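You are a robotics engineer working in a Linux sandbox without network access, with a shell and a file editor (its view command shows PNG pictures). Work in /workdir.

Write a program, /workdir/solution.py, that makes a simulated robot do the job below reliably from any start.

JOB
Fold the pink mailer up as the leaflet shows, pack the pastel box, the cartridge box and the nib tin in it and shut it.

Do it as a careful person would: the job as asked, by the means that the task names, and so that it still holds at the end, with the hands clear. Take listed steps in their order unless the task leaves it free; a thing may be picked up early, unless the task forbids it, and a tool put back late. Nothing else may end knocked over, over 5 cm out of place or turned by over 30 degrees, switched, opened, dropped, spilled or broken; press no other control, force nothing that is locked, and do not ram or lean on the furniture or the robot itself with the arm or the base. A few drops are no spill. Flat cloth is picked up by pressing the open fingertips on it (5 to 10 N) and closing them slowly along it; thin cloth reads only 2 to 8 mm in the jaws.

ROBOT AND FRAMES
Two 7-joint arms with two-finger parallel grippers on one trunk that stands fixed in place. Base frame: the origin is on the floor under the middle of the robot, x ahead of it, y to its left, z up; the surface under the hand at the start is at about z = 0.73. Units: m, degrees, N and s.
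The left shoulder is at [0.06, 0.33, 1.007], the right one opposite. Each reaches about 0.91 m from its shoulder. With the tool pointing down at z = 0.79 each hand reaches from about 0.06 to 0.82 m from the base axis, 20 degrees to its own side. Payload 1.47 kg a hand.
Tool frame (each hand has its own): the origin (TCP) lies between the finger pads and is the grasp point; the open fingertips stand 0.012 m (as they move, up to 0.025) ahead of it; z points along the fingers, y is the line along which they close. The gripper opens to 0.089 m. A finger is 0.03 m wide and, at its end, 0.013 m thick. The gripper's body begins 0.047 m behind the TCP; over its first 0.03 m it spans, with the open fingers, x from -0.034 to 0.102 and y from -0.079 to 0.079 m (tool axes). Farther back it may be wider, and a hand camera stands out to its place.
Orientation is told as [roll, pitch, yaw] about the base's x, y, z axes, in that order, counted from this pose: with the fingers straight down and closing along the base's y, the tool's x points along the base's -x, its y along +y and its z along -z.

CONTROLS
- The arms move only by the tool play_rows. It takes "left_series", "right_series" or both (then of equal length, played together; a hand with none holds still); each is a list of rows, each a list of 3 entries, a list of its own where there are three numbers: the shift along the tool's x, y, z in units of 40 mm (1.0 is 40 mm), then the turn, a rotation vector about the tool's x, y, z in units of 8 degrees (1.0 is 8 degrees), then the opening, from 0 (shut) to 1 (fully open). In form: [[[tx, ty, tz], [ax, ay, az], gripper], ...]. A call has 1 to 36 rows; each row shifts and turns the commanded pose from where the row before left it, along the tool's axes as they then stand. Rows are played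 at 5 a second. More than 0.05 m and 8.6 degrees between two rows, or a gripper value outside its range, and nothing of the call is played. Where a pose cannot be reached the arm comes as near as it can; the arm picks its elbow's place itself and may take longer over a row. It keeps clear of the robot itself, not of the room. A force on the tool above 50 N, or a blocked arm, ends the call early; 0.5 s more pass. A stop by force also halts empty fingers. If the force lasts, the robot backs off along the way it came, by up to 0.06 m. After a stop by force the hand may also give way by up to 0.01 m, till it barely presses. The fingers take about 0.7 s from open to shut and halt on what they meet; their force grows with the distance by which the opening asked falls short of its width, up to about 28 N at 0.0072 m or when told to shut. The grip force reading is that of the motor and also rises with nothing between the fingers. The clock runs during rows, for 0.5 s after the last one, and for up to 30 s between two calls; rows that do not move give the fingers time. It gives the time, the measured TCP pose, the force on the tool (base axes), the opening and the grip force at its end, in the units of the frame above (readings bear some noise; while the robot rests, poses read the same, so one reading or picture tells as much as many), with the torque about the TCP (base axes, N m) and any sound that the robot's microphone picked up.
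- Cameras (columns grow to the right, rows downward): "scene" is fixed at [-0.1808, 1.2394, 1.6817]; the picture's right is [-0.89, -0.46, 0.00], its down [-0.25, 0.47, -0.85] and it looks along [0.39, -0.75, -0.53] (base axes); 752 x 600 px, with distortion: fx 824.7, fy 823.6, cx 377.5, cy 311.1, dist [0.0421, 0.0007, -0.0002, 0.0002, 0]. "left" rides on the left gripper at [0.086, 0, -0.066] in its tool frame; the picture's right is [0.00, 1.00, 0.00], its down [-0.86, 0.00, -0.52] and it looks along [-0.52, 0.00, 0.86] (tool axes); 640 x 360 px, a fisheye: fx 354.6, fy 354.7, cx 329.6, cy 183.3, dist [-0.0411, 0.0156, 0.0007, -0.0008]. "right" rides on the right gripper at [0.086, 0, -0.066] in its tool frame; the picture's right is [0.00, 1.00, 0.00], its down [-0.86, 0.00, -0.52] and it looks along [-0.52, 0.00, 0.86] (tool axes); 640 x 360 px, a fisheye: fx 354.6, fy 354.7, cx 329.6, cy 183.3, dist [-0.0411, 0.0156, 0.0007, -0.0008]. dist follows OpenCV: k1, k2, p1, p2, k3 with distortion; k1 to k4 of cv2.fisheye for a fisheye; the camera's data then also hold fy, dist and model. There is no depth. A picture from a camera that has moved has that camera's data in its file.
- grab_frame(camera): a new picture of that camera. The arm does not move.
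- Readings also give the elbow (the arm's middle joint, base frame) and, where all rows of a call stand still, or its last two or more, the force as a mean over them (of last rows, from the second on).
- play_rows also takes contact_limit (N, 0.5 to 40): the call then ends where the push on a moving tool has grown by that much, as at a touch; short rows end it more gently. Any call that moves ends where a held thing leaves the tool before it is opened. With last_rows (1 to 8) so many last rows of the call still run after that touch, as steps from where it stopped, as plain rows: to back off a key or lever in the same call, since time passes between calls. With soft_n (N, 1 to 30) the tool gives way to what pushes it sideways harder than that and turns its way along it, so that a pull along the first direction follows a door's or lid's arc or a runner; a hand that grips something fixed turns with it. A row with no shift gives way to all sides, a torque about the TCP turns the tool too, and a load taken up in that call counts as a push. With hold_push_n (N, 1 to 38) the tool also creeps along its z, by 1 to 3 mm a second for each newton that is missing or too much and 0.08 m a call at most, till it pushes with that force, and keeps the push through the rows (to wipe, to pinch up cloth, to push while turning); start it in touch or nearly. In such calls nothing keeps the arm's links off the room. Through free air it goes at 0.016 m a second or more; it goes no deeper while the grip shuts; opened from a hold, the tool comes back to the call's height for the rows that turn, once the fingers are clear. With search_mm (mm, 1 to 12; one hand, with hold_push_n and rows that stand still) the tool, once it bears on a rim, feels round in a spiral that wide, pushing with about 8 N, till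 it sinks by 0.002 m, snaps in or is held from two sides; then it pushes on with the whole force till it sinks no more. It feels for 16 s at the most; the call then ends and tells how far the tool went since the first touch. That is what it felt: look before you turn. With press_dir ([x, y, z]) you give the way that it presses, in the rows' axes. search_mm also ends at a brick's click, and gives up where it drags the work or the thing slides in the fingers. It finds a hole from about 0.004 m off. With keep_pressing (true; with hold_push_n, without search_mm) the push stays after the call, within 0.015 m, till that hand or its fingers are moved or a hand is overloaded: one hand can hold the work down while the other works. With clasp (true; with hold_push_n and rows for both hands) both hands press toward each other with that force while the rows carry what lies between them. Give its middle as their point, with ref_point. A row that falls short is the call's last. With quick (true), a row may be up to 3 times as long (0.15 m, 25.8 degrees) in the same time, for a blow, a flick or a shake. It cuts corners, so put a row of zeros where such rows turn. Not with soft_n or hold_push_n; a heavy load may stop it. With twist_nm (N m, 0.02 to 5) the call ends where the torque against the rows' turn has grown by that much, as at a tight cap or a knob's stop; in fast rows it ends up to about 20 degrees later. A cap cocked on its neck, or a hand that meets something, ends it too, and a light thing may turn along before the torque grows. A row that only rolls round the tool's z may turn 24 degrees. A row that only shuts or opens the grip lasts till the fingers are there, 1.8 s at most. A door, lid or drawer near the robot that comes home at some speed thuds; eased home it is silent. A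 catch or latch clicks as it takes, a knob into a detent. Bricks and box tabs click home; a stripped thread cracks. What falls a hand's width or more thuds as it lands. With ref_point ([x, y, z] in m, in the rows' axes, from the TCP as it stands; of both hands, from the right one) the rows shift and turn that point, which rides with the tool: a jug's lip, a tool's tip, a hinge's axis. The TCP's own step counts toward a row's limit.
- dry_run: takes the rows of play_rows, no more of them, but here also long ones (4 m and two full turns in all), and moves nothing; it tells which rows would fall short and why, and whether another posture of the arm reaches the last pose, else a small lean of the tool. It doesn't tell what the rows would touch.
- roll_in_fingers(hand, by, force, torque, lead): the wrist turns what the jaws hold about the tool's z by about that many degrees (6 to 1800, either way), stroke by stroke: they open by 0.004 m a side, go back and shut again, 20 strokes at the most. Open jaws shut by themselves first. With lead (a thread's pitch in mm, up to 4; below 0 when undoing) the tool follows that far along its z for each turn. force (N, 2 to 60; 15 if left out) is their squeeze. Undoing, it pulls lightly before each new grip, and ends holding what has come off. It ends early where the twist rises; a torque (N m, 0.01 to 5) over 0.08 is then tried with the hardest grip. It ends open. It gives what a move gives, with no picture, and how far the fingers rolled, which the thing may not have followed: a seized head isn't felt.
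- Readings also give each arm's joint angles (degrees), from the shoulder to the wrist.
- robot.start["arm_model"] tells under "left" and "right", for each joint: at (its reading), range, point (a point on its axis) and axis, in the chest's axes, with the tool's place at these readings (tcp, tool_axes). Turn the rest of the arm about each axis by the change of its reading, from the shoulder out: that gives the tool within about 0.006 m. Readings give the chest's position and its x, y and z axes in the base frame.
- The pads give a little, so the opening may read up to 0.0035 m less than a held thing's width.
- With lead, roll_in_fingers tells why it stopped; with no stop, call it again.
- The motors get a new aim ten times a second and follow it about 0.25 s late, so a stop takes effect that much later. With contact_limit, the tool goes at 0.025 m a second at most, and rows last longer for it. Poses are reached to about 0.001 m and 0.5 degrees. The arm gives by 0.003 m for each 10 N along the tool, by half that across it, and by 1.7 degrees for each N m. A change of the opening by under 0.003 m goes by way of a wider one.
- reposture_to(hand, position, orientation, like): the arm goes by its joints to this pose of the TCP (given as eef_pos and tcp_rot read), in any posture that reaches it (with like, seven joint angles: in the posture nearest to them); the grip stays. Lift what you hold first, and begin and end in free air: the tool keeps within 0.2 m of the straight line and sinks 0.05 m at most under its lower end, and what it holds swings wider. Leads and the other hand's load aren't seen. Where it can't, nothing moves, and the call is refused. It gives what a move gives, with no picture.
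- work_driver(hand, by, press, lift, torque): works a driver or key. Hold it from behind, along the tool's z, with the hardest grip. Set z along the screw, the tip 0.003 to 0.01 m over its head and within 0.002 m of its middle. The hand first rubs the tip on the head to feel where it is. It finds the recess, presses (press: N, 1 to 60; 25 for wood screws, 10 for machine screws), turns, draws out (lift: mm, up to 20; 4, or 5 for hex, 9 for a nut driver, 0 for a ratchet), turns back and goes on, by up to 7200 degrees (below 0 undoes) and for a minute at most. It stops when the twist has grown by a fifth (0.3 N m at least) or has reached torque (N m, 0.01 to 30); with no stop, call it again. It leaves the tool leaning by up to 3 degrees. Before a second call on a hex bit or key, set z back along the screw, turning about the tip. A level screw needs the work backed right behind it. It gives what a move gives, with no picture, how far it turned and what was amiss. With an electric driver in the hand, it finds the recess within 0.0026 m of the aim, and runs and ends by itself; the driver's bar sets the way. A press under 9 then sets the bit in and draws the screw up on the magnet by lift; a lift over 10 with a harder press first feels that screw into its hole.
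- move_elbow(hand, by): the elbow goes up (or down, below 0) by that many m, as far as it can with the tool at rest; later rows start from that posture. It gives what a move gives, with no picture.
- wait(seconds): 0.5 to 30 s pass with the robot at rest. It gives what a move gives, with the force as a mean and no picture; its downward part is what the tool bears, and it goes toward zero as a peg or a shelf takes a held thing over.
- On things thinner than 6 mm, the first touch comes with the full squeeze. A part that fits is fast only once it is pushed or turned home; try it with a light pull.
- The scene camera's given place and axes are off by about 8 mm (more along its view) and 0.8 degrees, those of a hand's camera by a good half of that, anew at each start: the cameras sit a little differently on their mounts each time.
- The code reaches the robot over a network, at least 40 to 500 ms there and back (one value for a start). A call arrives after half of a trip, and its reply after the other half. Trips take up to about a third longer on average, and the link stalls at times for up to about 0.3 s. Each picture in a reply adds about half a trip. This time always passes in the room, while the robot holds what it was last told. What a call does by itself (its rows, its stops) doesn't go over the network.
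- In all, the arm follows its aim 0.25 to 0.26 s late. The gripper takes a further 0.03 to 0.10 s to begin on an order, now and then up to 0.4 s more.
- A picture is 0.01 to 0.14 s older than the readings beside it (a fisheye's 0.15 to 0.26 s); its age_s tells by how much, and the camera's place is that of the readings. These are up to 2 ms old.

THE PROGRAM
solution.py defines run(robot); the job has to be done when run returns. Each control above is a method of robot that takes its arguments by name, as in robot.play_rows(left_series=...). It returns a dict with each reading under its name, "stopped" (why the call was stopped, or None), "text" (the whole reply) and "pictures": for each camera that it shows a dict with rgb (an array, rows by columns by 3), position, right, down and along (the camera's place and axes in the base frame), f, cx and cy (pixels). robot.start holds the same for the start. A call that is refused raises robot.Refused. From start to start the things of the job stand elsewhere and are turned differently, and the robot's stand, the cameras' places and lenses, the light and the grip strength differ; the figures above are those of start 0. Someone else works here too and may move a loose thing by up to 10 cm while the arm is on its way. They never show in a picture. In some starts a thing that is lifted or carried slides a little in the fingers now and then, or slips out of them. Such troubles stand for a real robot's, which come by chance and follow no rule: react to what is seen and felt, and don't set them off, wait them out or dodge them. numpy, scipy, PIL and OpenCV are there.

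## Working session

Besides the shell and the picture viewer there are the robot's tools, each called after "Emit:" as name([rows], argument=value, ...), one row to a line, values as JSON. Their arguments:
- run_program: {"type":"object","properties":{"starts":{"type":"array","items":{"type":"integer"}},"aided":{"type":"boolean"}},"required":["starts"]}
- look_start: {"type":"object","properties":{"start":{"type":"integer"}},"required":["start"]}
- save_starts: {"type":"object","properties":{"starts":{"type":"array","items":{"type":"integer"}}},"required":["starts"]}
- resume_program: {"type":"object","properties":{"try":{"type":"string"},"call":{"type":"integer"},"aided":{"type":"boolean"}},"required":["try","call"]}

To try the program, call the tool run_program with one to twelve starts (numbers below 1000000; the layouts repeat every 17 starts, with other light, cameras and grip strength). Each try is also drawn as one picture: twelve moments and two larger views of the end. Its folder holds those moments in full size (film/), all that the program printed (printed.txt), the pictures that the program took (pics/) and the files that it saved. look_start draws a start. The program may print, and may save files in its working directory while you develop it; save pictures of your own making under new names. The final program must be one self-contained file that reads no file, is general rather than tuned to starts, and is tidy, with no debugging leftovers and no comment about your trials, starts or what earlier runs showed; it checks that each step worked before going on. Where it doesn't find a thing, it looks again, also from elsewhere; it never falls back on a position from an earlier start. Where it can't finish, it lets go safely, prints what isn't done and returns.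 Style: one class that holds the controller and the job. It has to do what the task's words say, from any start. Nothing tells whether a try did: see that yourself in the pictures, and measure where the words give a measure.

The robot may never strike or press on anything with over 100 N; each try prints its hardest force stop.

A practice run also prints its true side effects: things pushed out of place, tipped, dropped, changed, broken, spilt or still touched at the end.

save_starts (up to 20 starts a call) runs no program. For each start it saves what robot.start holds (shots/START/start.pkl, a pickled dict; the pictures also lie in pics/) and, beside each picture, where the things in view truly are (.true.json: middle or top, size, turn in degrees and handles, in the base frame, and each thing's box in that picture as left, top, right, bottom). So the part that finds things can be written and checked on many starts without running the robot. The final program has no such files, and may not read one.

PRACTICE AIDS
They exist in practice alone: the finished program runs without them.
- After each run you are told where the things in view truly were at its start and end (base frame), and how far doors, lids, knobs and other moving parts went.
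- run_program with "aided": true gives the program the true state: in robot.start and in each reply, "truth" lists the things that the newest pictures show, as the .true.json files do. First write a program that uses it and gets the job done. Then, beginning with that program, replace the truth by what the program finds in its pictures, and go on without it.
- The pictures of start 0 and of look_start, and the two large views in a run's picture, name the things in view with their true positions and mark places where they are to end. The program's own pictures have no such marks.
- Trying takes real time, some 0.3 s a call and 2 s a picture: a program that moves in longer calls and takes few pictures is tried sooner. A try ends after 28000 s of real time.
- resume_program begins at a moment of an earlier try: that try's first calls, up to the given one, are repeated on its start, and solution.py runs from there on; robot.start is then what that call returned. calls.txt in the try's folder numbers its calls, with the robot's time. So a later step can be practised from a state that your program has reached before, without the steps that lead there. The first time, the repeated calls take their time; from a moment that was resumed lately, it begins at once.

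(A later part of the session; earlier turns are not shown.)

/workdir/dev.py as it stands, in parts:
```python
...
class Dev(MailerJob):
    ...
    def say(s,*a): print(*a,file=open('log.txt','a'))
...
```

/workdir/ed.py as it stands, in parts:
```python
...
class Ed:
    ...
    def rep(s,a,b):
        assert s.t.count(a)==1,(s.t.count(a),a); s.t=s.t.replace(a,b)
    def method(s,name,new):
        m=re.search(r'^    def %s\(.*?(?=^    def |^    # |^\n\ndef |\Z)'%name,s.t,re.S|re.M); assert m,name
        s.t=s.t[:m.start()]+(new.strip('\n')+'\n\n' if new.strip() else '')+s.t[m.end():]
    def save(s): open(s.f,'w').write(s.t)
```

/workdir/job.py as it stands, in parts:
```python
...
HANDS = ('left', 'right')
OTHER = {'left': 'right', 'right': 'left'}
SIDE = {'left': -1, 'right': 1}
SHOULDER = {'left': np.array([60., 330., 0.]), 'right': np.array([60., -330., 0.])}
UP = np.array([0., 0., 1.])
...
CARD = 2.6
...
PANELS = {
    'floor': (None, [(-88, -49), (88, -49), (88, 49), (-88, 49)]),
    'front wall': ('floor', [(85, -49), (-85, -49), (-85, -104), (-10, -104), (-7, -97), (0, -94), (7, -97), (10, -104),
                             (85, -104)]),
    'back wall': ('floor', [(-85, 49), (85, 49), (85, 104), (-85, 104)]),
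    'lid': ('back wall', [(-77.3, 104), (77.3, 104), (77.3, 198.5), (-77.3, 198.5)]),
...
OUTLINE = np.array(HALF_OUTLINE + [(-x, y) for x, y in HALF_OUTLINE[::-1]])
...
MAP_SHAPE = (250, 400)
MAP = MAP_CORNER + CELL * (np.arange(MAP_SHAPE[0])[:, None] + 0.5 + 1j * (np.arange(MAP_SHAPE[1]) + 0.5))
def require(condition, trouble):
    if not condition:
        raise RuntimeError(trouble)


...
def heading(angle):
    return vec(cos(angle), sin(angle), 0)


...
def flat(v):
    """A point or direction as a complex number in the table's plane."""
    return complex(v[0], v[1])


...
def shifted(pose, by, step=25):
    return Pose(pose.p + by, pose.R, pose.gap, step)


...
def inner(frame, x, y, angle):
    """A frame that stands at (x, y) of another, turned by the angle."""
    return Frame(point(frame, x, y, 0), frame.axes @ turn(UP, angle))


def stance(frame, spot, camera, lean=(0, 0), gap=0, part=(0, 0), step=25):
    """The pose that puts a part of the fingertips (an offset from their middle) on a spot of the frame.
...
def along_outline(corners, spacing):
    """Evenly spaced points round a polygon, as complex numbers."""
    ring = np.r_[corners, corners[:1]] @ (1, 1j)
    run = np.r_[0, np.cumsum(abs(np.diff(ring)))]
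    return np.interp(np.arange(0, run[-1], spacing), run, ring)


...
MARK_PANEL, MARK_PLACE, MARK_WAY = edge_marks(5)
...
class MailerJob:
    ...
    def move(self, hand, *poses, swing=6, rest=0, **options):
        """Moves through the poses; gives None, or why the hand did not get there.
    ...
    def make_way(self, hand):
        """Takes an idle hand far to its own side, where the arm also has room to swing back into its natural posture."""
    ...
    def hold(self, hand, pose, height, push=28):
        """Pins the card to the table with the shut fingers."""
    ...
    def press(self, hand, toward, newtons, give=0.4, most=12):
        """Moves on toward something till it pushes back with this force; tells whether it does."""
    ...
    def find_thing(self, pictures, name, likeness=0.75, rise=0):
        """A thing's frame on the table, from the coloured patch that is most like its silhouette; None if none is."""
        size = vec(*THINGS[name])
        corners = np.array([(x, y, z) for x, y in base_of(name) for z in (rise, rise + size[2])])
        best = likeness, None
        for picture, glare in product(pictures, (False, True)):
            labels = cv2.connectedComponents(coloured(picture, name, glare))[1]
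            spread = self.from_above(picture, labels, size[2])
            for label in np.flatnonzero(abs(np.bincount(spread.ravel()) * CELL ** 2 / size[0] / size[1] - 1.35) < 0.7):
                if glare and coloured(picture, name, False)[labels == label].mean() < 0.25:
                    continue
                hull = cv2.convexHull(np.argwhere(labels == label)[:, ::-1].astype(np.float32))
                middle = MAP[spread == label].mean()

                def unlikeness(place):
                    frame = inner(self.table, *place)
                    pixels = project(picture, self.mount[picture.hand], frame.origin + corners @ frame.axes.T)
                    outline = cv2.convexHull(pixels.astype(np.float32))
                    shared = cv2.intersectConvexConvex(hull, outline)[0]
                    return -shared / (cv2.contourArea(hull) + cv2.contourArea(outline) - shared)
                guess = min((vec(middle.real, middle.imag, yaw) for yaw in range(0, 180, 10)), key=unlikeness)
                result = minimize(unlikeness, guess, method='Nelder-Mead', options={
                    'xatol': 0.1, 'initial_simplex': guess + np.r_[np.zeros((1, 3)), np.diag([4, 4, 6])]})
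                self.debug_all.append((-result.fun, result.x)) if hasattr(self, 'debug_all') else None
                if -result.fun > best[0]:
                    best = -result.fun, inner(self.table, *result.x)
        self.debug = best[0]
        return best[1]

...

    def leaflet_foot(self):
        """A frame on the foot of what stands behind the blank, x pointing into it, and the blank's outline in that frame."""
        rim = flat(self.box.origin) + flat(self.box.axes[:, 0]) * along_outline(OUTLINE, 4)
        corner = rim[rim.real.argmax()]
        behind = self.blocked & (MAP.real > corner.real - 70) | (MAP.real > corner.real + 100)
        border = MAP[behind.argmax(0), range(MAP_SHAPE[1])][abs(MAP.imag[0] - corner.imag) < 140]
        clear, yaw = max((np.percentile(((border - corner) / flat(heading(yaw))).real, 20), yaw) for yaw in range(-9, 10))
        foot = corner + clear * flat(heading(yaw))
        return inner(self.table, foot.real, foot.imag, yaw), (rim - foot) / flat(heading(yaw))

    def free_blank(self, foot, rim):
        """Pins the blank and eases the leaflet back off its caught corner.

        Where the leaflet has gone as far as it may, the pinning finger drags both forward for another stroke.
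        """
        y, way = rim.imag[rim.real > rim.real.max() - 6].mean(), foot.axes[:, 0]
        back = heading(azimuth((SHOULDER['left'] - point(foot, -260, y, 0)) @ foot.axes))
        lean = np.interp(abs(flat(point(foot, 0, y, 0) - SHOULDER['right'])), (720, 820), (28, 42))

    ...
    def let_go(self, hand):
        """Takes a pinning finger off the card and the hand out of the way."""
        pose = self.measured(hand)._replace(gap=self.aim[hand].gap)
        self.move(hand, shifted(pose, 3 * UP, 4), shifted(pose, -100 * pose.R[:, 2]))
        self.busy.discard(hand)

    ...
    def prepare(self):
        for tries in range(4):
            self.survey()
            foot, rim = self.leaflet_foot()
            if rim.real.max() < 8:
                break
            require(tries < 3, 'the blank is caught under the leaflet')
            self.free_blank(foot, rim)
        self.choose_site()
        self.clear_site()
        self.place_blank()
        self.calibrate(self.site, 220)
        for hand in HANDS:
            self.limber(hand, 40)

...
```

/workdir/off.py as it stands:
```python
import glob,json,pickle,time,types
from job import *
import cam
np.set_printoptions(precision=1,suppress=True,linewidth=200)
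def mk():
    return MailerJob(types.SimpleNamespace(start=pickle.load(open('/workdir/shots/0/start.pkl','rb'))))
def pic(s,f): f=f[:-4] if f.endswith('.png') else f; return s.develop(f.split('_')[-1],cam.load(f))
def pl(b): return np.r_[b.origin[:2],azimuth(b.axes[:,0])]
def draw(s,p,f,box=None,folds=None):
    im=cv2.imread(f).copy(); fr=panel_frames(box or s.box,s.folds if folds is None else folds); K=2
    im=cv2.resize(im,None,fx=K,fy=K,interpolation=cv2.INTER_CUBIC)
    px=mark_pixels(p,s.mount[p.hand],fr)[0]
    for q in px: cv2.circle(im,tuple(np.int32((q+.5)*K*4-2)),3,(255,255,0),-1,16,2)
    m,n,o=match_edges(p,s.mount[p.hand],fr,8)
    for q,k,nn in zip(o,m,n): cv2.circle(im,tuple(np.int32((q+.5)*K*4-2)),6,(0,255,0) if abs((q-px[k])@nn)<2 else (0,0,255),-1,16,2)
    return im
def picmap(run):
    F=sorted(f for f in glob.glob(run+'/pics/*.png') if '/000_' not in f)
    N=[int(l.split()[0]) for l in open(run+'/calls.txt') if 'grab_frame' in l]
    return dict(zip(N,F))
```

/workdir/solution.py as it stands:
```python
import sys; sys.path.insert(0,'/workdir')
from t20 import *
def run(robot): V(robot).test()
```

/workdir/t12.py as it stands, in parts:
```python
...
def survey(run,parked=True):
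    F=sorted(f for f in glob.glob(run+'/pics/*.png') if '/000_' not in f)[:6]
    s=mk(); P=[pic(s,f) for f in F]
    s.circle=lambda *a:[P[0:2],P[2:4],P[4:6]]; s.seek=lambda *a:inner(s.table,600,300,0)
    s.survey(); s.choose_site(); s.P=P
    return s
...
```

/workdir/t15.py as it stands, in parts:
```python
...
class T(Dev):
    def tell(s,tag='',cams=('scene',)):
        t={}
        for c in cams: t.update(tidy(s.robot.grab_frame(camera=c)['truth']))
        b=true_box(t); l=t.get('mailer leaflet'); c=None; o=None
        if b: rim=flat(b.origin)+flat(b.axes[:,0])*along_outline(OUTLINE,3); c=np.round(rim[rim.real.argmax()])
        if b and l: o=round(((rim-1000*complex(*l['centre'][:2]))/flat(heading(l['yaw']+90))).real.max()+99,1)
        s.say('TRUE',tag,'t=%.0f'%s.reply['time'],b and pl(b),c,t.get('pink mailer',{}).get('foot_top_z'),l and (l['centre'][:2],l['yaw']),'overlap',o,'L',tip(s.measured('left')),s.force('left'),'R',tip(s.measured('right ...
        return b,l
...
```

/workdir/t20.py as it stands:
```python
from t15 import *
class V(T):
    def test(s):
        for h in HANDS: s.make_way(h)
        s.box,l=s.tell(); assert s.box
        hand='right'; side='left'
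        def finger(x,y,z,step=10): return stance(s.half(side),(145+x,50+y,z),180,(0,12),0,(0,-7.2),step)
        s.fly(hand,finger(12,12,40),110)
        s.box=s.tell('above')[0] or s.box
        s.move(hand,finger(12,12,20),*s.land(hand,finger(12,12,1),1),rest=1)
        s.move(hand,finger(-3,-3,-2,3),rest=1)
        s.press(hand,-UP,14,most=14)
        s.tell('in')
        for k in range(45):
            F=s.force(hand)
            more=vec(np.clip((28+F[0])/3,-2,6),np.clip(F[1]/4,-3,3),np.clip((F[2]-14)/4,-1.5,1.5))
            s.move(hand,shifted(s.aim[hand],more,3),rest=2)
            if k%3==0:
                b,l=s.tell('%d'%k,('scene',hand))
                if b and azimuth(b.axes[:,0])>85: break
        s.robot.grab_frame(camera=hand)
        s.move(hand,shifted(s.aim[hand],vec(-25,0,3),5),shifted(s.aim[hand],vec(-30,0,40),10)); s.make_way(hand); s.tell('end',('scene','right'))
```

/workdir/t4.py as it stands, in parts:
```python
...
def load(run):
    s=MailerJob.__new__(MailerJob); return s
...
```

```bash
cd /workdir && cp job.py job_v12.py && cat ed.py && cat > /tmp/e1.py <<'EOF'
from ed import *
e=Ed()
e.method('leaflet_foot','''    def leaflet_foot(self):
        """A frame on the middle of the foot of what stands behind the blank, x pointing into it, and half its width."""
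        rim = flat(self.box.origin) + flat(self.box.axes[:, 0]) * along_outline(OUTLINE, 4)
        corner = rim[rim.real.argmax()]
        behind = self.blocked & (MAP.real > corner.real - 70) | (MAP.real > corner.real + 100)
        border = MAP[behind.argmax(0), range(MAP_SHAPE[1])] - corner
        near = border[abs(border.imag) < 140]
        clear, yaw = max((np.percentile((near / flat(heading(yaw))).real, 20), yaw) for yaw in range(-9, 10))
        border = border / flat(heading(yaw)) - clear
        ends = border.imag[(border.real > 60) | (abs(border.imag) > 420)]
        right, left = ends[ends < 0].max(initial=-420), ends[ends >= 0].min(initial=420)
        middle = corner + complex(clear, (left + right) / 2) * flat(heading(yaw))
        return inner(self.table, middle.real, middle.imag, yaw), (left - right) / 2

    def blank_in(self, frame, spots):
        """Spots of the flat blank, as complex numbers in another frame."""
        return (flat(self.box.origin - frame.origin) + flat(self.box.axes[:, 0]) * spots) / flat(frame.axes[:, 0])
''')
e.method('free_blank','''    def free_blank(self, foot, half_width):
        """Levers a caught corner out from under the leaflet.

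        A fingertip slides the blank's far side gently toward the leaflet, so that the flap next to the corner is the fulcrum.
        """
        marks = self.blank_in(foot, MARK_PLACE @ (1, 1j, 0))
        caught = marks.real.argmax()
        marks -= marks[caught]

        def slack(side):
            angles = np.where(side * marks.imag > 50, np.arctan2(-marks.real, abs(marks.imag)), np.pi)
            return angles.min() + np.pi * (MARK_PANEL[angles.argmin()] == MARK_PANEL[caught])
        side = min((1, -1), key=slack)
        rim = self.blank_in(foot, along_outline(OUTLINE, 4))
        spots = self.blank_in(foot, np.array([np.mean(ring, 0) @ (1, 1j) for name, (_, ring) in PANELS.items()]))
        spots = spots[abs(spots[:, None] - rim).min(1) > 18]
        first = spots[abs(spots - complex(-250, side * (half_width + 45))).argmin()]
        way = complex(200, side * (half_width - 50)) - first
        track = first + way / abs(way) * np.linspace(0, min(180, -first.real - 20), 7)
        track = flat(foot.origin) + flat(foot.axes[:, 0]) * np.r_[track, track[-2:-4:-1]]
        hand = min(HANDS, key=lambda hand: abs(track - flat(SHOULDER[hand])).max())
        back = flat(SHOULDER[hand]) - track
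        outward = np.angle(-back[0], True)
        lean = -np.degrees(max(60, abs(back).max() - 690) / 295) * heading(outward)[:2]
        poses = [stance(self.table, (z.real, z.imag, CARD), outward + 90 * SIDE[hand], lean, 0, -7 * heading(outward)[:2], 1.2)
                 for z in track]
        self.make_way(OTHER[hand])
        self.hold(hand, poses[0], 110, 20)
        for start, goal in zip(poses, poses[1:]):
            if self.move(hand, shifted(self.aim[hand], goal.p - start.p, goal.step), rest=1):
                break
            self.press(hand, -UP, 20)
        self.let_go(hand)
''')
e.rep('''            foot, rim = self.leaflet_foot()
            if rim.real.max() < 8:
                break
            require(tries < 3, 'the blank is caught under the leaflet')
            self.free_blank(foot, rim)
''','''            foot, half_width = self.leaflet_foot()
            if self.blank_in(foot, OUTLINE @ (1, 1j)).real.max() < 8:
                break
            require(tries < 3, 'the blank is caught under the leaflet')
            self.free_blank(foot, half_width)
''')
e.rep('''                self.debug_all.append((-result.fun, result.x)) if hasattr(self, 'debug_all') else None
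''','')
e.save()
EOF
PYTHONPATH=/workdir python /tmp/e1.py; cat t12.py | head -40
```

```text
import re
class Ed:
    def __init__(s,f='/workdir/job.py'): s.f=f; s.t=open(f).read()
    def rep(s,a,b):
        assert s.t.count(a)==1,(s.t.count(a),a); s.t=s.t.replace(a,b)
    def method(s,name,new):
        m=re.search(r'^    def %s\(.*?(?=^    def |^    # |^\n\ndef |\Z)'%name,s.t,re.S|re.M); assert m,name
        s.t=s.t[:m.start()]+(new.strip('\n')+'\n\n' if new.strip() else '')+s.t[m.end():]
    def save(s): open(s.f,'w').write(s.t)
from off import *
import sys
def survey(run,parked=True):
    F=sorted(f for f in glob.glob(run+'/pics/*.png') if '/000_' not in f)[:6]
    s=mk(); P=[pic(s,f) for f in F]
    s.circle=lambda *a:[P[0:2],P[2:4],P[4:6]]; s.seek=lambda *a:inner(s.table,600,300,0)
    s.survey(); s.choose_site(); s.P=P
    return s
def chart(s,extra=()):
    im=np.full(MAP_SHAPE+(3,),255,np.uint8); im[s.blocked]=(90,90,90); im[footprint(s.box,OUTLINE)]=(200,170,255)
    im[MAP.real<s.edge]=(220,220,200)
    for e in extra: im[footprint(e,OUTLINE)&~ndimage.binary_erosion(footprint(e,OUTLINE))]=(0,0,255)
    return cv2.resize(im[::-1,::-1][:, 100:],None,fx=2,fy=2,interpolation=0)
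if __name__=='__main__':
    ims=[]
    for run in sys.argv[1:]:
        s=survey('runs/'+run); s.things={}; s.reckon_room(); print(run,pl(s.box),s.edge,s.site,s.plan_push()); ims.append(chart(s))
    ims+=[ims[0]*0]*(len(ims)%2)
    cv2.imwrite('v/a.png',np.vstack([np.hstack(ims[k:k+2]) for k in range(0,len(ims),2)]))
```

```bash
cd /workdir && ls -d runs/*start5 runs/*start3 runs/*start16 runs/*start22 runs/*start39 runs/*start56 runs/*start73 2>/dev/null | tr '\n' ' '; cat > t21.py <<'EOF'
from t12 import *
import json
for run in sys.argv[1:]:
    try:
        s=survey(run); foot,h=s.leaflet_foot()
        lay=int(run.split('start')[1])%17; L=None
        for f in glob.glob('shots/%d/pics/*.true.json'%lay)+glob.glob(run+'/pics/*.true.json')[:12]:
            for t in json.load(open(f))['things']:
                if t['name']=='mailer leaflet': L=L or (t['centre'],t['yaw'],t['size'])
        print(run,lay,pl(s.box),pl(foot),h.round(),s.blank_in(foot,OUTLINE@(1,1j)).real.max().round(1),L)
    except Exception as e: print(run,repr(e)[:80])
EOF
timeout 500 python t21.py runs/139_start3 runs/140_start3 runs/140_start16 runs/141_start16 $(ls -d runs/1[23]*start5 2>/dev/null) runs/143_start217 runs/142_start208
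```

```text
runs/110_start16 runs/110_start5 runs/111_start16 runs/111_start5 runs/112_start16 runs/112_start5 runs/118_start16 runs/118_start5 runs/119_start16 runs/119_start5 runs/120_start16 runs/120_start3 runs/120_start5 runs/121_start16 runs/122_start16 runs/122_start3 runs/122_start5 runs/123_start16 runs/123_start3 runs/123_start5 runs/125_start16 runs/125_start3 runs/126_start16 runs/126_start3 runs/127_start16 runs/127_start3 runs/127_start5 runs/139_start16 runs/139_start3 runs/140_start16 runs/140_start3 runs/141_start16 runs/144_start16 runs/145_start16 runs/146_start16 runs/139_start3 KeyError('scene')
runs/140_start3 3 [607.4 -78.5 132.9] [ 750.1 -195.1   -4. ] 2.0 27.5 None
runs/140_start16 16 [ 567.3 -215.6   48.6] [ 714. -212.    0.] 238.0 20.0 None
runs/141_start16 16 [ 569.7 -222.6   49.2] [ 714. -212.    0.] 238.0 21.2 None
runs/120_start5 5 [ 654.7 -178.5 -120.2] [866. -84.   0.] 182.0 31.6 None
runs/122_start5 5 [ 652.8 -181.2 -119.4] [855.1 -96.5   4. ] 174.0 31.2 None
runs/123_start5 KeyError('scene')
runs/127_start5 5 [ 654.9 -178.3 -120.2] [866. -84.   0.] 182.0 31.7 None
runs/143_start217 13 [ 561.  -285.5 -166. ] [ 770. -373.    0.] 323.0 -1.1 None
runs/142_start208 4 [ 538.  -138.3  -76.2] [ 827.8 -263.9    8. ] 282.0 -17.4 None
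```

```bash
cd /workdir && timeout 500 python t12.py 140_start3 140_start16 120_start5 122_start5; grep -h "mailer leaflet" -o runs/*start5/log.txt | head -1; grep -h "^TRUE" runs/1*start5/log.txt | cut -c1-140 | head -12;  grep -h "^TRUE" runs/140_start3/log.txt | cut -c1-140 | head -4; ls runs/120_start5/pics | grep png | head -12
```

```text
140_start3 [607.4 -78.5 132.9] 332.0 (461-76j) ('right', 84, np.float64(128.0))
140_start16 [ 567.3 -215.6   48.6] 232.0 (361-32j) ('right', 81, np.float64(128.0))
120_start5 [ 654.7 -178.5 -120.2] 432.0 (561-32j) ('right', 66, np.float64(82.0))
122_start5 [ 652.8 -181.2 -119.4] 432.0 (561-36j) ('right', 66, np.float64(82.0))
TRUE 3 start t=8.3 [0.645, -0.194, 0.733] -116.0 1 [0.73, 0.735] {'fw': (733, 0.1), 'low': (734, -0.4), 'lfe': (734, -0.1), 'lwt': (734, -0.
TRUE 12 pressed 0 0 t=23.1 [0.647, -0.183, 0.733] -120.0 1 [0.73, 0.735] {'fw': (733, 0.6), 'low': (734, -0.5), 'lfe': (735, 0.2), 'lwt': (7
TRUE 21 pressed -70 -35 t=35.9 [0.643, -0.181, 0.733] -120.0 1 [0.73, 0.735] {'low': (734, -0.5), 'lfe': (734, 0.1), 'fw': (733, 0.6), 'lwt'
TRUE 30 pressed 70 -35 t=50.6 [0.644, -0.185, 0.733] -119.0 1 [0.73, 0.736] {'lfe': (735, 0.1), 'low': (734, -0.5), 'fw': (733, 0.4), 'lwt':
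TRUE 39 pressed 70 35 t=65.2 [0.645, -0.189, 0.733] -118.0 1 [0.73, 0.735] {'lfe': (735, 0.1), 'low': (734, -0.5), 'fw': (733, 0.4), 'lwt': 
TRUE 48 pressed -70 35 t=80.2 [0.641, -0.189, 0.733] -118.0 1 [0.73, 0.735] {'low': (734, -0.5), 'lfe': (734, 0.2), 'fw': (733, 0.5), 'lwt':
TRUE 3 start t=8.3 [0.645, -0.194, 0.733] -116.0 1 [0.73, 0.735] {'fw': (733, 0.1), 'low': (734, -0.4), 'bw': (733, -0.1), 'liw': (734, -0.1
TRUE 10 dragged t=21.6 [0.64, -0.183, 0.733] -120.0 1 [0.73, 0.735] {'low': (734, -0.5), 'fw': (733, 0.3), 'bw': (733, -0.1), 'liw': (734, -
TRUE 17 dragged t=34.7 [0.631, -0.183, 0.733] -121.0 1 [0.73, 0.736] {'low': (734, -0.5), 'fw': (733, 0.4), 'bw': (733, -0.1), 'liw': (734, 
TRUE 26 pressed t=46.7 [0.625, -0.185, 0.733] -120.0 1 [0.73, 0.735] {'low': (734, -0.5), 'fw': (733, 0.7), 'bw': (733, -0.0), 'liw': (734, 
TRUE 32 pressed t=59.4 [0.625, -0.186, 0.733] -120.0 1 [0.73, 0.736] {'fw': (733, 0.7), 'low': (734, -0.5), 'bw': (733, -0.1), 'liw': (734, 
TRUE 3 [0.643, -0.199, 0.732] -115.0 [0.73, 0.735] None
TRUE foot [ 750.  -196.2   -4. ] 27.3
TRUE  t=72 [614.4 -68.9 130.1] (778-197j) [0.73, 0.735] ([0.854, -0.215], -92.0) overlap 22.3 L [ 500.5 -190.2  738.5] [-4.2  6.6 36.4] R [ 
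TRUE  t=84 [615.7 -69.1 130. ] (779-198j) [0.73, 0.735] ([0.855, -0.217], -92.0) overlap 22.2 L [ 501.1 -190.7  738.5] [-2.9  5.3 35.3] R [ 
TRUE  t=96 [618.3 -68.7 130.2] (782-197j) [0.73, 0.735] ([0.861, -0.217], -90.0) overlap 19.9 L [ 503.3 -191.4  738.5] [-1.2  4.6 36.8] R [ 
000_left.png
000_right.png
000_scene.png
003_left.png
004_right.png
009_left.png
010_right.png
014_left.png
015_right.png
040_left.png
041_right.png
044_left.png
```

View /workdir/v/a.png

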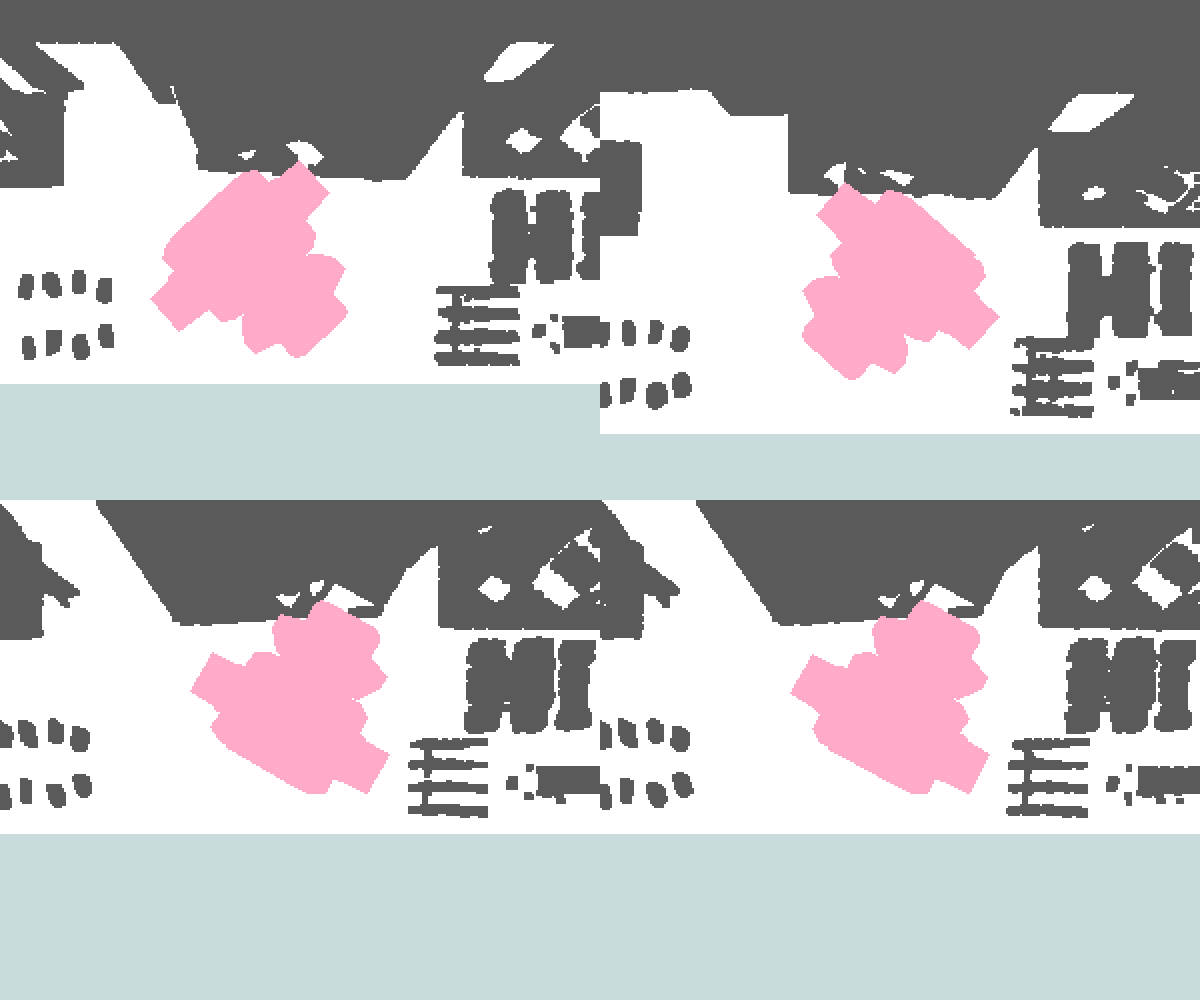

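View /workdir/shots/5/pics/000_scene.png

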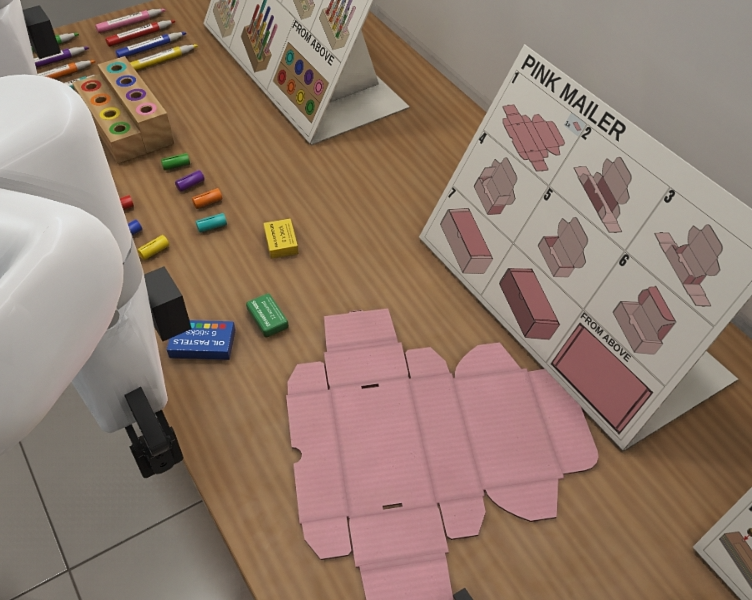

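```bash
cd /workdir && cat > /tmp/e1.py <<'EOF'
from ed import *
e=Ed()
e.rep('''ends = border.imag[(border.real > 60) | (abs(border.imag) > 420)]''','''ends = border.imag[(border.real > 40) & (abs(border.imag) > 100)]''')
e.save()
EOF
PYTHONPATH=/workdir python /tmp/e1.py; timeout 500 python t21.py runs/140_start3 runs/140_start16 runs/141_start16 runs/120_start5 runs/122_start5
cat > t16.py <<'EOF'
from t15 import *
class U(T):
    on=False
    def press(s,h,*a,**kw):
        t=super().press(h,*a,**kw)
        if s.on: s.tell()
        return t
    def test(s):
        s.survey(); foot,half=s.leaflet_foot(); s.say('TRUE foot',pl(foot),half,s.blank_in(foot,OUTLINE@(1,1j)).real.max().round(1))
        s.on=True
        s.free_blank(foot,half)
        s.on=False
        s.tell('after',('scene','left','right'))
        s.survey(); foot,half=s.leaflet_foot(); s.say('TRUE foot',pl(foot),half,s.blank_in(foot,OUTLINE@(1,1j)).real.max().round(1))
        s.tell('end',('scene','left','right'))
EOF
printf "import sys; sys.path.insert(0,'/workdir')\nfrom t16 import *\ndef run(robot): U(robot).test()\n" > solution.py
```

```text
runs/140_start3 3 [607.4 -78.5 132.9] [ 749.  -210.9   -4. ] 225.0 27.5 None
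runs/140_start16 16 [ 567.3 -215.6   48.6] [ 714. -204.    0.] 230.0 20.0 None
runs/141_start16 16 [ 569.7 -222.6   49.2] [ 714. -204.    0.] 230.0 21.2 None
runs/120_start5 5 [ 654.7 -178.5 -120.2] [ 866. -148.    0.] 234.0 31.6 None
runs/122_start5 5 [ 652.8 -181.2 -119.4] [ 859.8 -163.1    4. ] 230.0 31.2 None
```

Emit:
run_program(starts=[3,5,16], aided=true)

```text
start 3: the program ran to its end; ended at 148 s after 66 calls; force stops 1, the hardest at 50 N; side effects: none; picture: runs/147_start3/film.png
truly, at the start (base frame, m): pink mailer middle [0.592, -0.103, 0.732], turned 139.0 degrees; pastel box middle [0.47, 0.104, 0.739], turned -73.0 degrees; pink mailer inside top [0.59, -0.106, 0.734], turned 139.0 degrees; cartridge box middle [0.673, -0.003, 0.738], turned 89.0 degrees; nib tin middle [0.614, 0.153, 0.738], turned 45.0 degrees; pink mailer lid middle [0.493, -0.218, 0.732], turned to 0.0 degrees (shut 90.0, open 0.0); pink mailer right lid wing middle [0.42, -0.154, 0.732], turned to 0.2 degrees (shut 90.0, open 0.0); pink mailer tuck flap middle [0.446, -0.272, 0.732], turned to 0.1 degrees (shut 90.0, open 0.0); pink mailer back wall middle [0.542, -0.161, 0.732], turned to 0.8 degrees (shut 90.0, open 0.0); pink mailer right back ear middle [0.463, -0.091, 0.732], turned to 0.1 degrees (shut 90.0, open 0.0); pink mailer left lid wing middle [0.566, -0.281, 0.732], turned to 0.3 degrees (shut 90.0, open 0.0); pink mailer left back ear middle [0.623, -0.23, 0.732], turned to 0.2 degrees (shut 90.0, open 0.0); yellow art marker cap middle [0.428, 0.186, 0.74], turned 102.0 degrees; blue art marker cap middle [0.407, 0.236, 0.74], turned 102.0 degrees; pink mailer right outer wall middle [0.505, -0.027, 0.733], turned to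 -0.1 degrees (shut 90.0, open 0.0); teal art marker cap middle [0.52, 0.189, 0.74], turned 82.0 degrees
truly, at the end (base frame, m): pink mailer middle [0.688, -0.082, 0.733], turned 118.0 degrees; pastel box middle [0.46, 0.128, 0.739], turned -70.0 degrees; pink mailer inside top [0.684, -0.084, 0.734], turned 118.0 degrees; cartridge box middle [0.764, 0.053, 0.738], turned 126.0 degrees; nib tin middle [0.614, 0.153, 0.738], turned 45.0 degrees; pink mailer left lid wing middle [0.6, -0.239, 0.732], turned to 0.4 degrees (shut 90.0, open 0.0); pink mailer right inner wall middle [0.604, 0.074, 0.733], turned to -0.0 degrees (shut 90.0, open 0.0); teal art marker cap middle [0.52, 0.189, 0.74], turned 82.0 degrees; pink mailer right wall top middle [0.618, 0.047, 0.733], turned to 0.4 degrees (shut 90.0, open 0.0); pink mailer lid middle [0.555, -0.154, 0.732], turned to 0.1 degrees (shut 90.0, open 0.0); pink mailer tuck flap middle [0.492, -0.188, 0.732], turned to 0.1 degrees (shut 90.0, open 0.0); pink mailer left back ear middle [0.672, -0.211, 0.732], turned to 0.3 degrees (shut 90.0, open 0.0); pink mailer right outer wall middle [0.633, 0.02, 0.733], turned to -0.1 degrees (shut 90.0, open 0.0); orange art marker cap middle [0.536, 0.241, 0.74], turned 89.0 degrees; pink mailer back wall middle [0.62, -0.118, 0.732], turned to 1.1 degrees (shut 90.0, open 0.0); pink mailer right back ear middle [0.572, -0.024, 0.732], turned to 1.0 degrees (shut 90.0, open 0.0)
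truly, parts that move: pink mailer lid turns from 90 (shut) to 0 (open) degrees: 0 at the start, -0.1 to 0.2 on the way, 0.1 at the end; pink mailer right lid wing turns from 90 (shut) to 0 (open) degrees: 0.2 at the start, 0.2 to 0.9 on the way, 0.9 at the end; pink mailer tuck flap turns from 90 (shut) to 0 (open) degrees: 0.1 at the start, 0.1 to 0.1 on the way, 0.1 at the end; pink mailer back wall turns from 90 (shut) to 0 (open) degrees: 0.8 at the start, 0 to 1.1 on the way, 1.1 at the end; pink mailer right back ear turns from 90 (shut) to 0 (open) degrees: 0.1 at the start, 0.1 to 1.1 on the way, 1 at the end; pink mailer left lid wing turns from 90 (shut) to 0 (open) degrees: 0.3 at the start, 0.3 to 0.4 on the way, 0.4 at the end; pink mailer left back ear turns from 90 (shut) to 0 (open) degrees: 0.2 at the start, 0.2 to 0.3 on the way, 0.3 at the end; pink mailer right outer wall turns from 90 (shut) to 0 (open) degrees: -0.1 at the start, -0.2 to 0.9 on the way, -0.1 at the end

start 5: the program ran to its end; ended at 138 s after 59 calls; force stops 0; side effects: none; picture: runs/147_start5/film.png
truly, at the start (base frame, m): pink mailer middle [0.637, -0.206, 0.733], turned -112.0 degrees; pastel box middle [0.519, 0.044, 0.739], turned 146.0 degrees; pink mailer inside top [0.641, -0.208, 0.734], turned -112.0 degrees; cartridge box middle [0.692, 0.157, 0.738], turned 72.0 degrees; nib tin middle [0.61, 0.038, 0.738], turned 89.0 degrees; yellow art marker cap middle [0.528, 0.236, 0.74], turned 102.0 degrees; blue art marker cap middle [0.507, 0.286, 0.74], turned 102.0 degrees; pink mailer right front ear middle [0.527, -0.276, 0.732], turned to 1.0 degrees (shut 90.0, open 0.0); red art marker cap middle [0.517, 0.347, 0.74],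 turned 87.0 degrees; teal art marker cap middle [0.62, 0.239, 0.74], turned 82.0 degrees; pink mailer front wall middle [0.566, -0.178, 0.733], turned to 0.1 degrees (shut 90.0, open 0.0); pink art marker cap middle [0.506, 0.392, 0.74], turned 103.0 degrees; orange art marker cap middle [0.636, 0.291, 0.74], turned 89.0 degrees; pink mailer right outer wall middle [0.593, -0.314, 0.732], turned to 0.9 degrees (shut 90.0, open 0.0); pink mailer right wall top middle [0.581, -0.342, 0.732], turned to 0.1 degrees (shut 90.0, open 0.0); pink mailer right inner wall middle [0.57, -0.37, 0.732], turned to 0.1 degrees (shut 90.0, open 0.0)
truly, at the end (base frame, m): pink mailer middle [0.721, -0.183, 0.733], turned -119.0 degrees; pastel box middle [0.519, 0.044, 0.739], turned 146.0 degrees; pink mailer inside top [0.724, -0.185, 0.734], turned -119.0 degrees; cartridge box middle [0.692, 0.157, 0.738], turned 72.0 degrees; nib tin middle [0.61, 0.038, 0.738], turned 89.0 degrees; pink mailer right front ear middle [0.604, -0.24, 0.732], turned to 0.9 degrees (shut 90.0, open 0.0); pink mailer right outer wall middle [0.665, -0.285, 0.731], turned to 0.8 degrees (shut 90.0, open 0.0); pink mailer right wall top middle [0.65, -0.312, 0.731], turned to 0.1 degrees (shut 90.0, open 0.0); yellow art marker cap middle [0.528, 0.236, 0.74], turned 102.0 degrees; pink mailer right inner wall middle [0.635, -0.338, 0.732], turned to -0.0 degrees (shut 90.0, open 0.0); teal art marker cap middle [0.62, 0.239, 0.74], turned 82.0 degrees; pink mailer front wall middle [0.654, -0.146, 0.733], turned to 0.4 degrees (shut 90.0, open 0.0); blue art marker cap middle [0.507, 0.286, 0.74], turned 102.0 degrees; orange art marker cap middle [0.636, 0.291, 0.74], turned 89.0 degrees; pink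 mailer right back ear middle [0.735, -0.313, 0.732], turned to 1.1 degrees (shut 90.0, open 0.0); pink mailer left front ear middle [0.707, -0.054, 0.735], turned to 0.4 degrees (shut 90.0, open 0.0)
truly, parts that move: pink mailer right front ear turns from 90 (shut) to 0 (open) degrees: 1 at the start, 0.4 to 1.3 on the way, 0.9 at the end; pink mailer front wall turns from 90 (shut) to 0 (open) degrees: 0.1 at the start, 0.1 to 0.8 on the way, 0.4 at the end; pink mailer right outer wall turns from 90 (shut) to 0 (open) degrees: 0.9 at the start, 0.1 to 1.2 on the way, 0.8 at the end; pink mailer right wall top turns from 90 (shut) to 0 (open) degrees: 0.1 at the start, 0.1 to 0.3 on the way, 0.1 at the end; pink mailer right inner wall turns from 90 (shut) to 0 (open) degrees: 0.1 at the start, -0 to 0.1 on the way, -0 at the end; pink mailer left front ear turns from 90 (shut) to 0 (open) degrees: -0.1 at the start, -0.6 to 0.5 on the way, 0.4 at the end; pink mailer left inner wall turns from 90 (shut) to 0 (open) degrees: -0.2 at the start, -0.2 to 2 on the way, -0 at the end; pink mailer right back ear turns from 90 (shut) to 0 (open) degrees: 1.1 at the start, 0.9 to 1.1 on the way, 1.1 at the end

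start 16: the program ran to its end; ended at 157 s after 63 calls; force stops 0; side effects: none; picture: runs/147_start16/film.png
truly, at the start (base frame, m): pink mailer middle [0.555, -0.184, 0.733], turned 45.0 degrees; pastel box middle [0.329, 0.118, 0.739], turned 135.0 degrees; pink mailer inside top [0.552, -0.181, 0.734], turned 45.0 degrees; cartridge box middle [0.324, -0.17, 0.738], turned 38.0 degrees; nib tin middle [0.509, 0.168, 0.738], turned 154.0 degrees; pink mailer left wall top middle [0.452, -0.288, 0.733], turned to -0.1 degrees (shut 90.0, open 0.0); pink mailer left inner wall middle [0.43, -0.31, 0.733], turned to 0.2 degrees (shut 90.0, open 0.0); pink mailer left outer wall middle [0.473, -0.266, 0.733], turned to -0.1 degrees (shut 90.0, open 0.0); pink mailer left front ear middle [0.534, -0.312, 0.735], turned to -0.1 degrees (shut 90.0, open 0.0); teal art marker cap middle [0.42, 0.239, 0.74], turned 82.0 degrees; pink mailer left back ear middle [0.427, -0.207, 0.732], turned to 0.4 degrees (shut 90.0, open 0.0); yellow art marker cap middle [0.328, 0.236, 0.74], turned 102.0 degrees; orange art marker cap middle [0.436, 0.291, 0.74], turned 89.0 degrees; pink mailer front wall middle [0.609, -0.237, 0.735], turned to -0.1 degrees (shut 90.0, open 0.0); pink mailer left lid wing middle [0.379, -0.146, 0.732], turned to 0.6 degrees (shut 90.0, open 0.0); album spacer middle [0.414, -0.495, 0.747], turned -90.0 degrees
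truly, at the end (base frame, m): pink mailer middle [0.609, -0.238, 0.733], turned 51.0 degrees; pastel box middle [0.329, 0.118, 0.739], turned 135.0 degrees; pink mailer inside top [0.606, -0.235, 0.734], turned 51.0 degrees; cartridge box middle [0.315, -0.177, 0.738], turned 34.0 degrees; nib tin middle [0.509, 0.168, 0.738], turned 154.0 degrees; pink mailer back wall middle [0.55, -0.189, 0.732], turned to 1.0 degrees (shut 90.0, open 0.0); pink mailer left outer wall middle [0.536, -0.327, 0.733], turned to -0.1 degrees (shut 90.0, open 0.0); pink mailer left back ear middle [0.484, -0.272, 0.732], turned to 0.7 degrees (shut 90.0, open 0.0); pink mailer front wall middle [0.668, -0.286, 0.734], turned to -0.3 degrees (shut 90.0, open 0.0); pink mailer left wall top middle [0.516, -0.351, 0.733], turned to -0.0 degrees (shut 90.0, open 0.0); pink mailer left front ear middle [0.6, -0.367, 0.734], turned to 0.1 degrees (shut 90.0, open 0.0); pink mailer lid middle [0.492, -0.141, 0.731], turned to 0.0 degrees (shut 90.0, open 0.0); pink mailer right back ear middle [0.619, -0.108, 0.732], turned to 0.7 degrees (shut 90.0, open 0.0); pink mailer right outer wall middle [0.683, -0.148, 0.733], turned to -0.2 degrees (shut 90.0, open 0.0); pink mailer left lid wing middle [0.431, -0.216, 0.732], turned to 0.6 degrees (shut 90.0, open 0.0); pink mailer left inner wall middle [0.497, -0.374, 0.733], turned to 0.1 degrees (shut 90.0, open 0.0)
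truly, parts that move: pink mailer left wall top turns from 90 (shut) to 0 (open) degrees: -0.1 at the start, -0.2 to -0 on the way, -0 at the end; pink mailer left inner wall turns from 90 (shut) to 0 (open) degrees: 0.2 at the start, 0.1 to 0.2 on the way, 0.1 at the end; pink mailer left outer wall turns from 90 (shut) to 0 (open) degrees: -0.1 at the start, -0.3 to 0.9 on the way, -0.1 at the end; pink mailer left front ear turns from 90 (shut) to 0 (open) degrees: -0.1 at the start, -0.1 to 0.5 on the way, 0.1 at the end; pink mailer left back ear turns from 90 (shut) to 0 (open) degrees: 0.4 at the start, 0.4 to 1.3 on the way, 0.7 at the end; pink mailer front wall turns from 90 (shut) to 0 (open) degrees: -0.1 at the start, -1.6 to -0 on the way, -0.3 at the end; pink mailer left lid wing turns from 90 (shut) to 0 (open) degrees: 0.6 at the start, 0.4 to 1.1 on the way, 0.6 at the end; pink mailer back wall turns from 90 (shut) to 0 (open) degrees: 1 at the start, 0.3 to 1.2 on the way, 1 at the end
```

```bash
cd /workdir; for s in 3 5 16; do echo == $s; grep "^TRUE\|^!" runs/147_start$s/log.txt | cut -c1-230; done
```

```text
== 3
TRUE foot [ 749.3 -213.    -4. ] 222.43580979009874 27.1
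TRUE  t=60 [618.9 -67.8 128.9] (780-200j) [0.73, 0.735] None overlap None L [ 399.5  429.8 1010. ] [ 0.2  0.  -0. ] R [539.   24.6 732.8] [-5.1 -2.9 18.8]
TRUE  t=67 [640.6 -71.2 126.4] (795-210j) [0.73, 0.735] None overlap None L [ 399.4  429.9 1010. ] [-0.1  0.2 -0.1] R [568.6  24.8 732.8] [-6.5  0.8 20.8]
TRUE  t=74 [663.9 -77.4 124.4] (814-221j) [0.73, 0.735] None overlap None L [ 399.3  429.9 1010. ] [ 0.2 -0.4  0.1] R [598.5  21.  732.6] [-7.3  0.9 22. ]
TRUE  t=81 [687.3 -84.4 122.1] (831-234j) [0.73, 0.735] None overlap None L [ 399.4  429.9 1010. ] [0.1 0.1 0.2] R [629.2  16.9 732.9] [-6.2  2.7 21.1]
TRUE  t=87 [699.2 -88.9 120.7] (840-129j) [0.73, 0.736] None overlap None L [ 399.2  429.9 1010.1] [-0.9  0.2  0. ] R [655.4  13.2 732.8] [-11.2   2.8  21. ]
TRUE  t=94 [703.8 -92.6 118.4] (843-138j) [0.73, 0.734] None overlap None L [ 399.7  430.  1009.9] [-0.3  0.1  0.2] R [687.8   8.1 733.8] [-7.4  4.3 21. ]
!  40 right free_blank:879 stopped in row 15 (right hand): the force on the tool passed its limit at 50 N (the readings are from after the stop); the commanded pose is now the measured one
TRUE  t=106 [695.1 -97.  118.3] (834-143j) [0.73, 0.735] None overlap None L [ 399.4  430.1 1009.9] [0.3 0.2 0.1] R [660.5   2.9 732.7] [-0.7 -0.7 18.7]
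TRUE  t=114 [676.9 -94.  118.2] (816-140j) [0.73, 0.735] None overlap None L [ 399.5  430.  1009.9] [-0.  -0.1  0.1] R [634.3   4.8 732.6] [ 3.3 -3.3 19.2]
TRUE after t=116 [678.  -92.9 117.8] (816-140j) [0.73, 0.735] None overlap None L [ 399.8  430.  1009.7] [-0.2  0.5 -0.6] R [614.5 -10.8 830.2] [-0.1 -0.4  0.5]
TRUE foot [ 818.  -133.4   -7. ] 106.4285855080316 16.8
TRUE end t=140 [687.9 -81.9 118.2] (827-128j) [0.73, 0.735] None overlap None L [ 570.5  110.2 1030.7] [-0.1 -0.1  0.2] R [ 568.6 -242.  1030.1] [ 0.1  0.  -0.2]
== 5
TRUE foot [ 857.8 -167.5    5. ] 226.88311662368767 32.1
TRUE  t=51 [ 663.9 -174.  -120.5] (906-240j) [0.73, 0.734] None overlap None L [ 400.1  427.9 1011.5] [ 0.1 -0.1  0.1] R [678.1 -38.2 735.6] [-2.8 -1.3 17.2]
TRUE  t=58 [ 682.1 -170.8 -121.6] (923-241j) [0.73, 0.733] None overlap None L [ 400.1  427.9 1011.5] [ 0.1 -0.2  0.1] R [705.1 -33.2 735.4] [-7.2 -1.  22. ]
TRUE  t=65 [ 705.  -166.8 -122.8] (945-242j) [0.73, 0.733] None overlap None L [ 400.   427.9 1011.5] [-0.3 -0.  -0.2] R [735.9 -27.4 735.2] [-3.9 -1.  20.1]
TRUE  t=72 [ 725.7 -162.1 -124.1] (964-242j) [0.73, 0.733] None overlap None L [ 399.9  427.9 1011.5] [-0.  -0.1  0.3] R [765.1 -21.6 734.7] [-5.8 -1.6 22.5]
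TRUE  t=80 [ 742.7 -157.9 -125.9] (978-246j) [0.73, 0.733] None overlap None L [ 400.   427.9 1011.5] [ 0.   0.5 -0.3] R [792.4 -13.8 734.3] [-4.7 -0.7 21.5]
TRUE  t=87 [ 745.6 -157.9 -126.6] (980-248j) [0.73, 0.735] None overlap None L [ 399.9  427.9 1011.5] [0.1 0.2 0. ] R [821.   -7.5 735. ] [-6.3  0.8 20.9]
TRUE  t=95 [ 734.4 -169.2 -124. ] (973-249j) [0.73, 0.735] None overlap None L [ 400.1  427.9 1011.5] [-0.2  0.3  0.1] R [796.6 -16.8 735.3] [ 2.7 -0.4 20. ]
TRUE  t=101 [ 720.9 -178.4 -121.1] (963-246j) [0.73, 0.735] None overlap None L [ 400.2  427.9 1011.4] [-0.1  0.   0.1] R [770.5 -21.7 735.8] [ 7.6  0.7 18.4]
TRUE after t=104 [ 719.9 -178.5 -121.1] (962-246j) [0.73, 0.735] None overlap None L [ 400.6  427.8 1011.3] [ 0.1  0.2 -0.3] R [724.3 -40.1 822.8] [ 0.5 -0.4 -0.3]
TRUE foot [ 929.3 -168.7    1. ] 234.0341702923447 33.7
TRUE end t=129 [ 720.8 -183.6 -119. ] (965-242j) [0.73, 0.735] None overlap None L [ 570.4  110.4 1029.4] [0.2 0.3 0.2] R [ 564.1 -239.6 1028.7] [ 0.1 -0.1 -0.2]
== 16
TRUE foot [ 714. -204.    0.] 230.0 22.5
TRUE  t=56 [ 585.  -222.7   49.8] (749-96j) [0.73, 0.734] None overlap None L [ 399.6  430.6 1011.2] [ 0.  -0.6  0.2] R [ 576.1 -351.3  732.9] [-7.9  2.  22. ]
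TRUE  t=62 [ 602.6 -224.4   51.8] (762-92j) [0.73, 0.734] None overlap None L [ 399.5  430.6 1011.3] [-0.6 -0.1  0.1] R [ 600.8 -354.1  732.8] [-9.   1.1 22.1]
TRUE  t=71 [ 610.  -224.4   54.1] (764-86j) [0.73, 0.734] None overlap None L [ 399.7  430.5 1011.2] [ 0.  -0.1  0.4] R [ 628.8 -357.6  733.2] [-5.6 -0.8 22.8]
TRUE  t=82 [ 616.4 -222.8   55.9] (766-79j) [0.73, 0.734] None overlap None L [ 399.6  430.5 1011.2] [-0.2  0.3  0. ] R [ 655.4 -362.   733.3] [-1.8 -0.4 17.1]
TRUE  t=90 [ 616.8 -223.9   57. ] (763-78j) [0.73, 0.735] None overlap None L [ 399.5  430.5 1011.3] [-0.4  0.1 -0.1] R [ 676.8 -364.1  731.4] [-9.8  0.1 17.3]
TRUE  t=97 [ 613.  -225.4   55.4] (763-83j) [0.73, 0.735] ([0.851, -0.174], -89.0) overlap 13.1 L [ 399.4  430.6 1011.3] [ 0.2 -0.  -0.1] R [ 702.2 -367.1  731.3] [-10.6   1.7  18.5]
TRUE  t=107 [ 610.6 -228.4   54.2] (764-89j) [0.73, 0.735] ([0.85, -0.179], -89.0) overlap 14.6 L [ 399.7  430.6 1011.2] [-0.2  0.   0. ] R [ 685.9 -365.9  731.4] [ 3.2 -0.1 19.5]
TRUE  t=113 [ 610.1 -230.1   53.4] (765-93j) [0.73, 0.735] None overlap None L [ 399.8  430.6 1011.1] [0.1 0.2 0.6] R [ 664.6 -362.8  731.5] [10.9 -1.5 17.5]
TRUE after t=117 [ 609.8 -231.4   52.8] (766-96j) [0.73, 0.735] ([0.85, -0.181], -89.0) overlap 16.8 L [ 400.   430.5 1011.1] [ 0.  -0.2  0.8] R [ 644.1 -365.3  833.8] [ 0.2 -0.1  0.1]
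TRUE foot [ 752.4 -200.6    3. ] 227.90537048129192 23.9
TRUE end t=146 [ 609.1 -237.3   50.6] (771-108j) [0.73, 0.735] None overlap None L [ 571.3  110.  1030.5] [ 0.2 -0.1  0.1] R [ 572.9 -243.6 1035.2] [0.3 0.  0.1]
```

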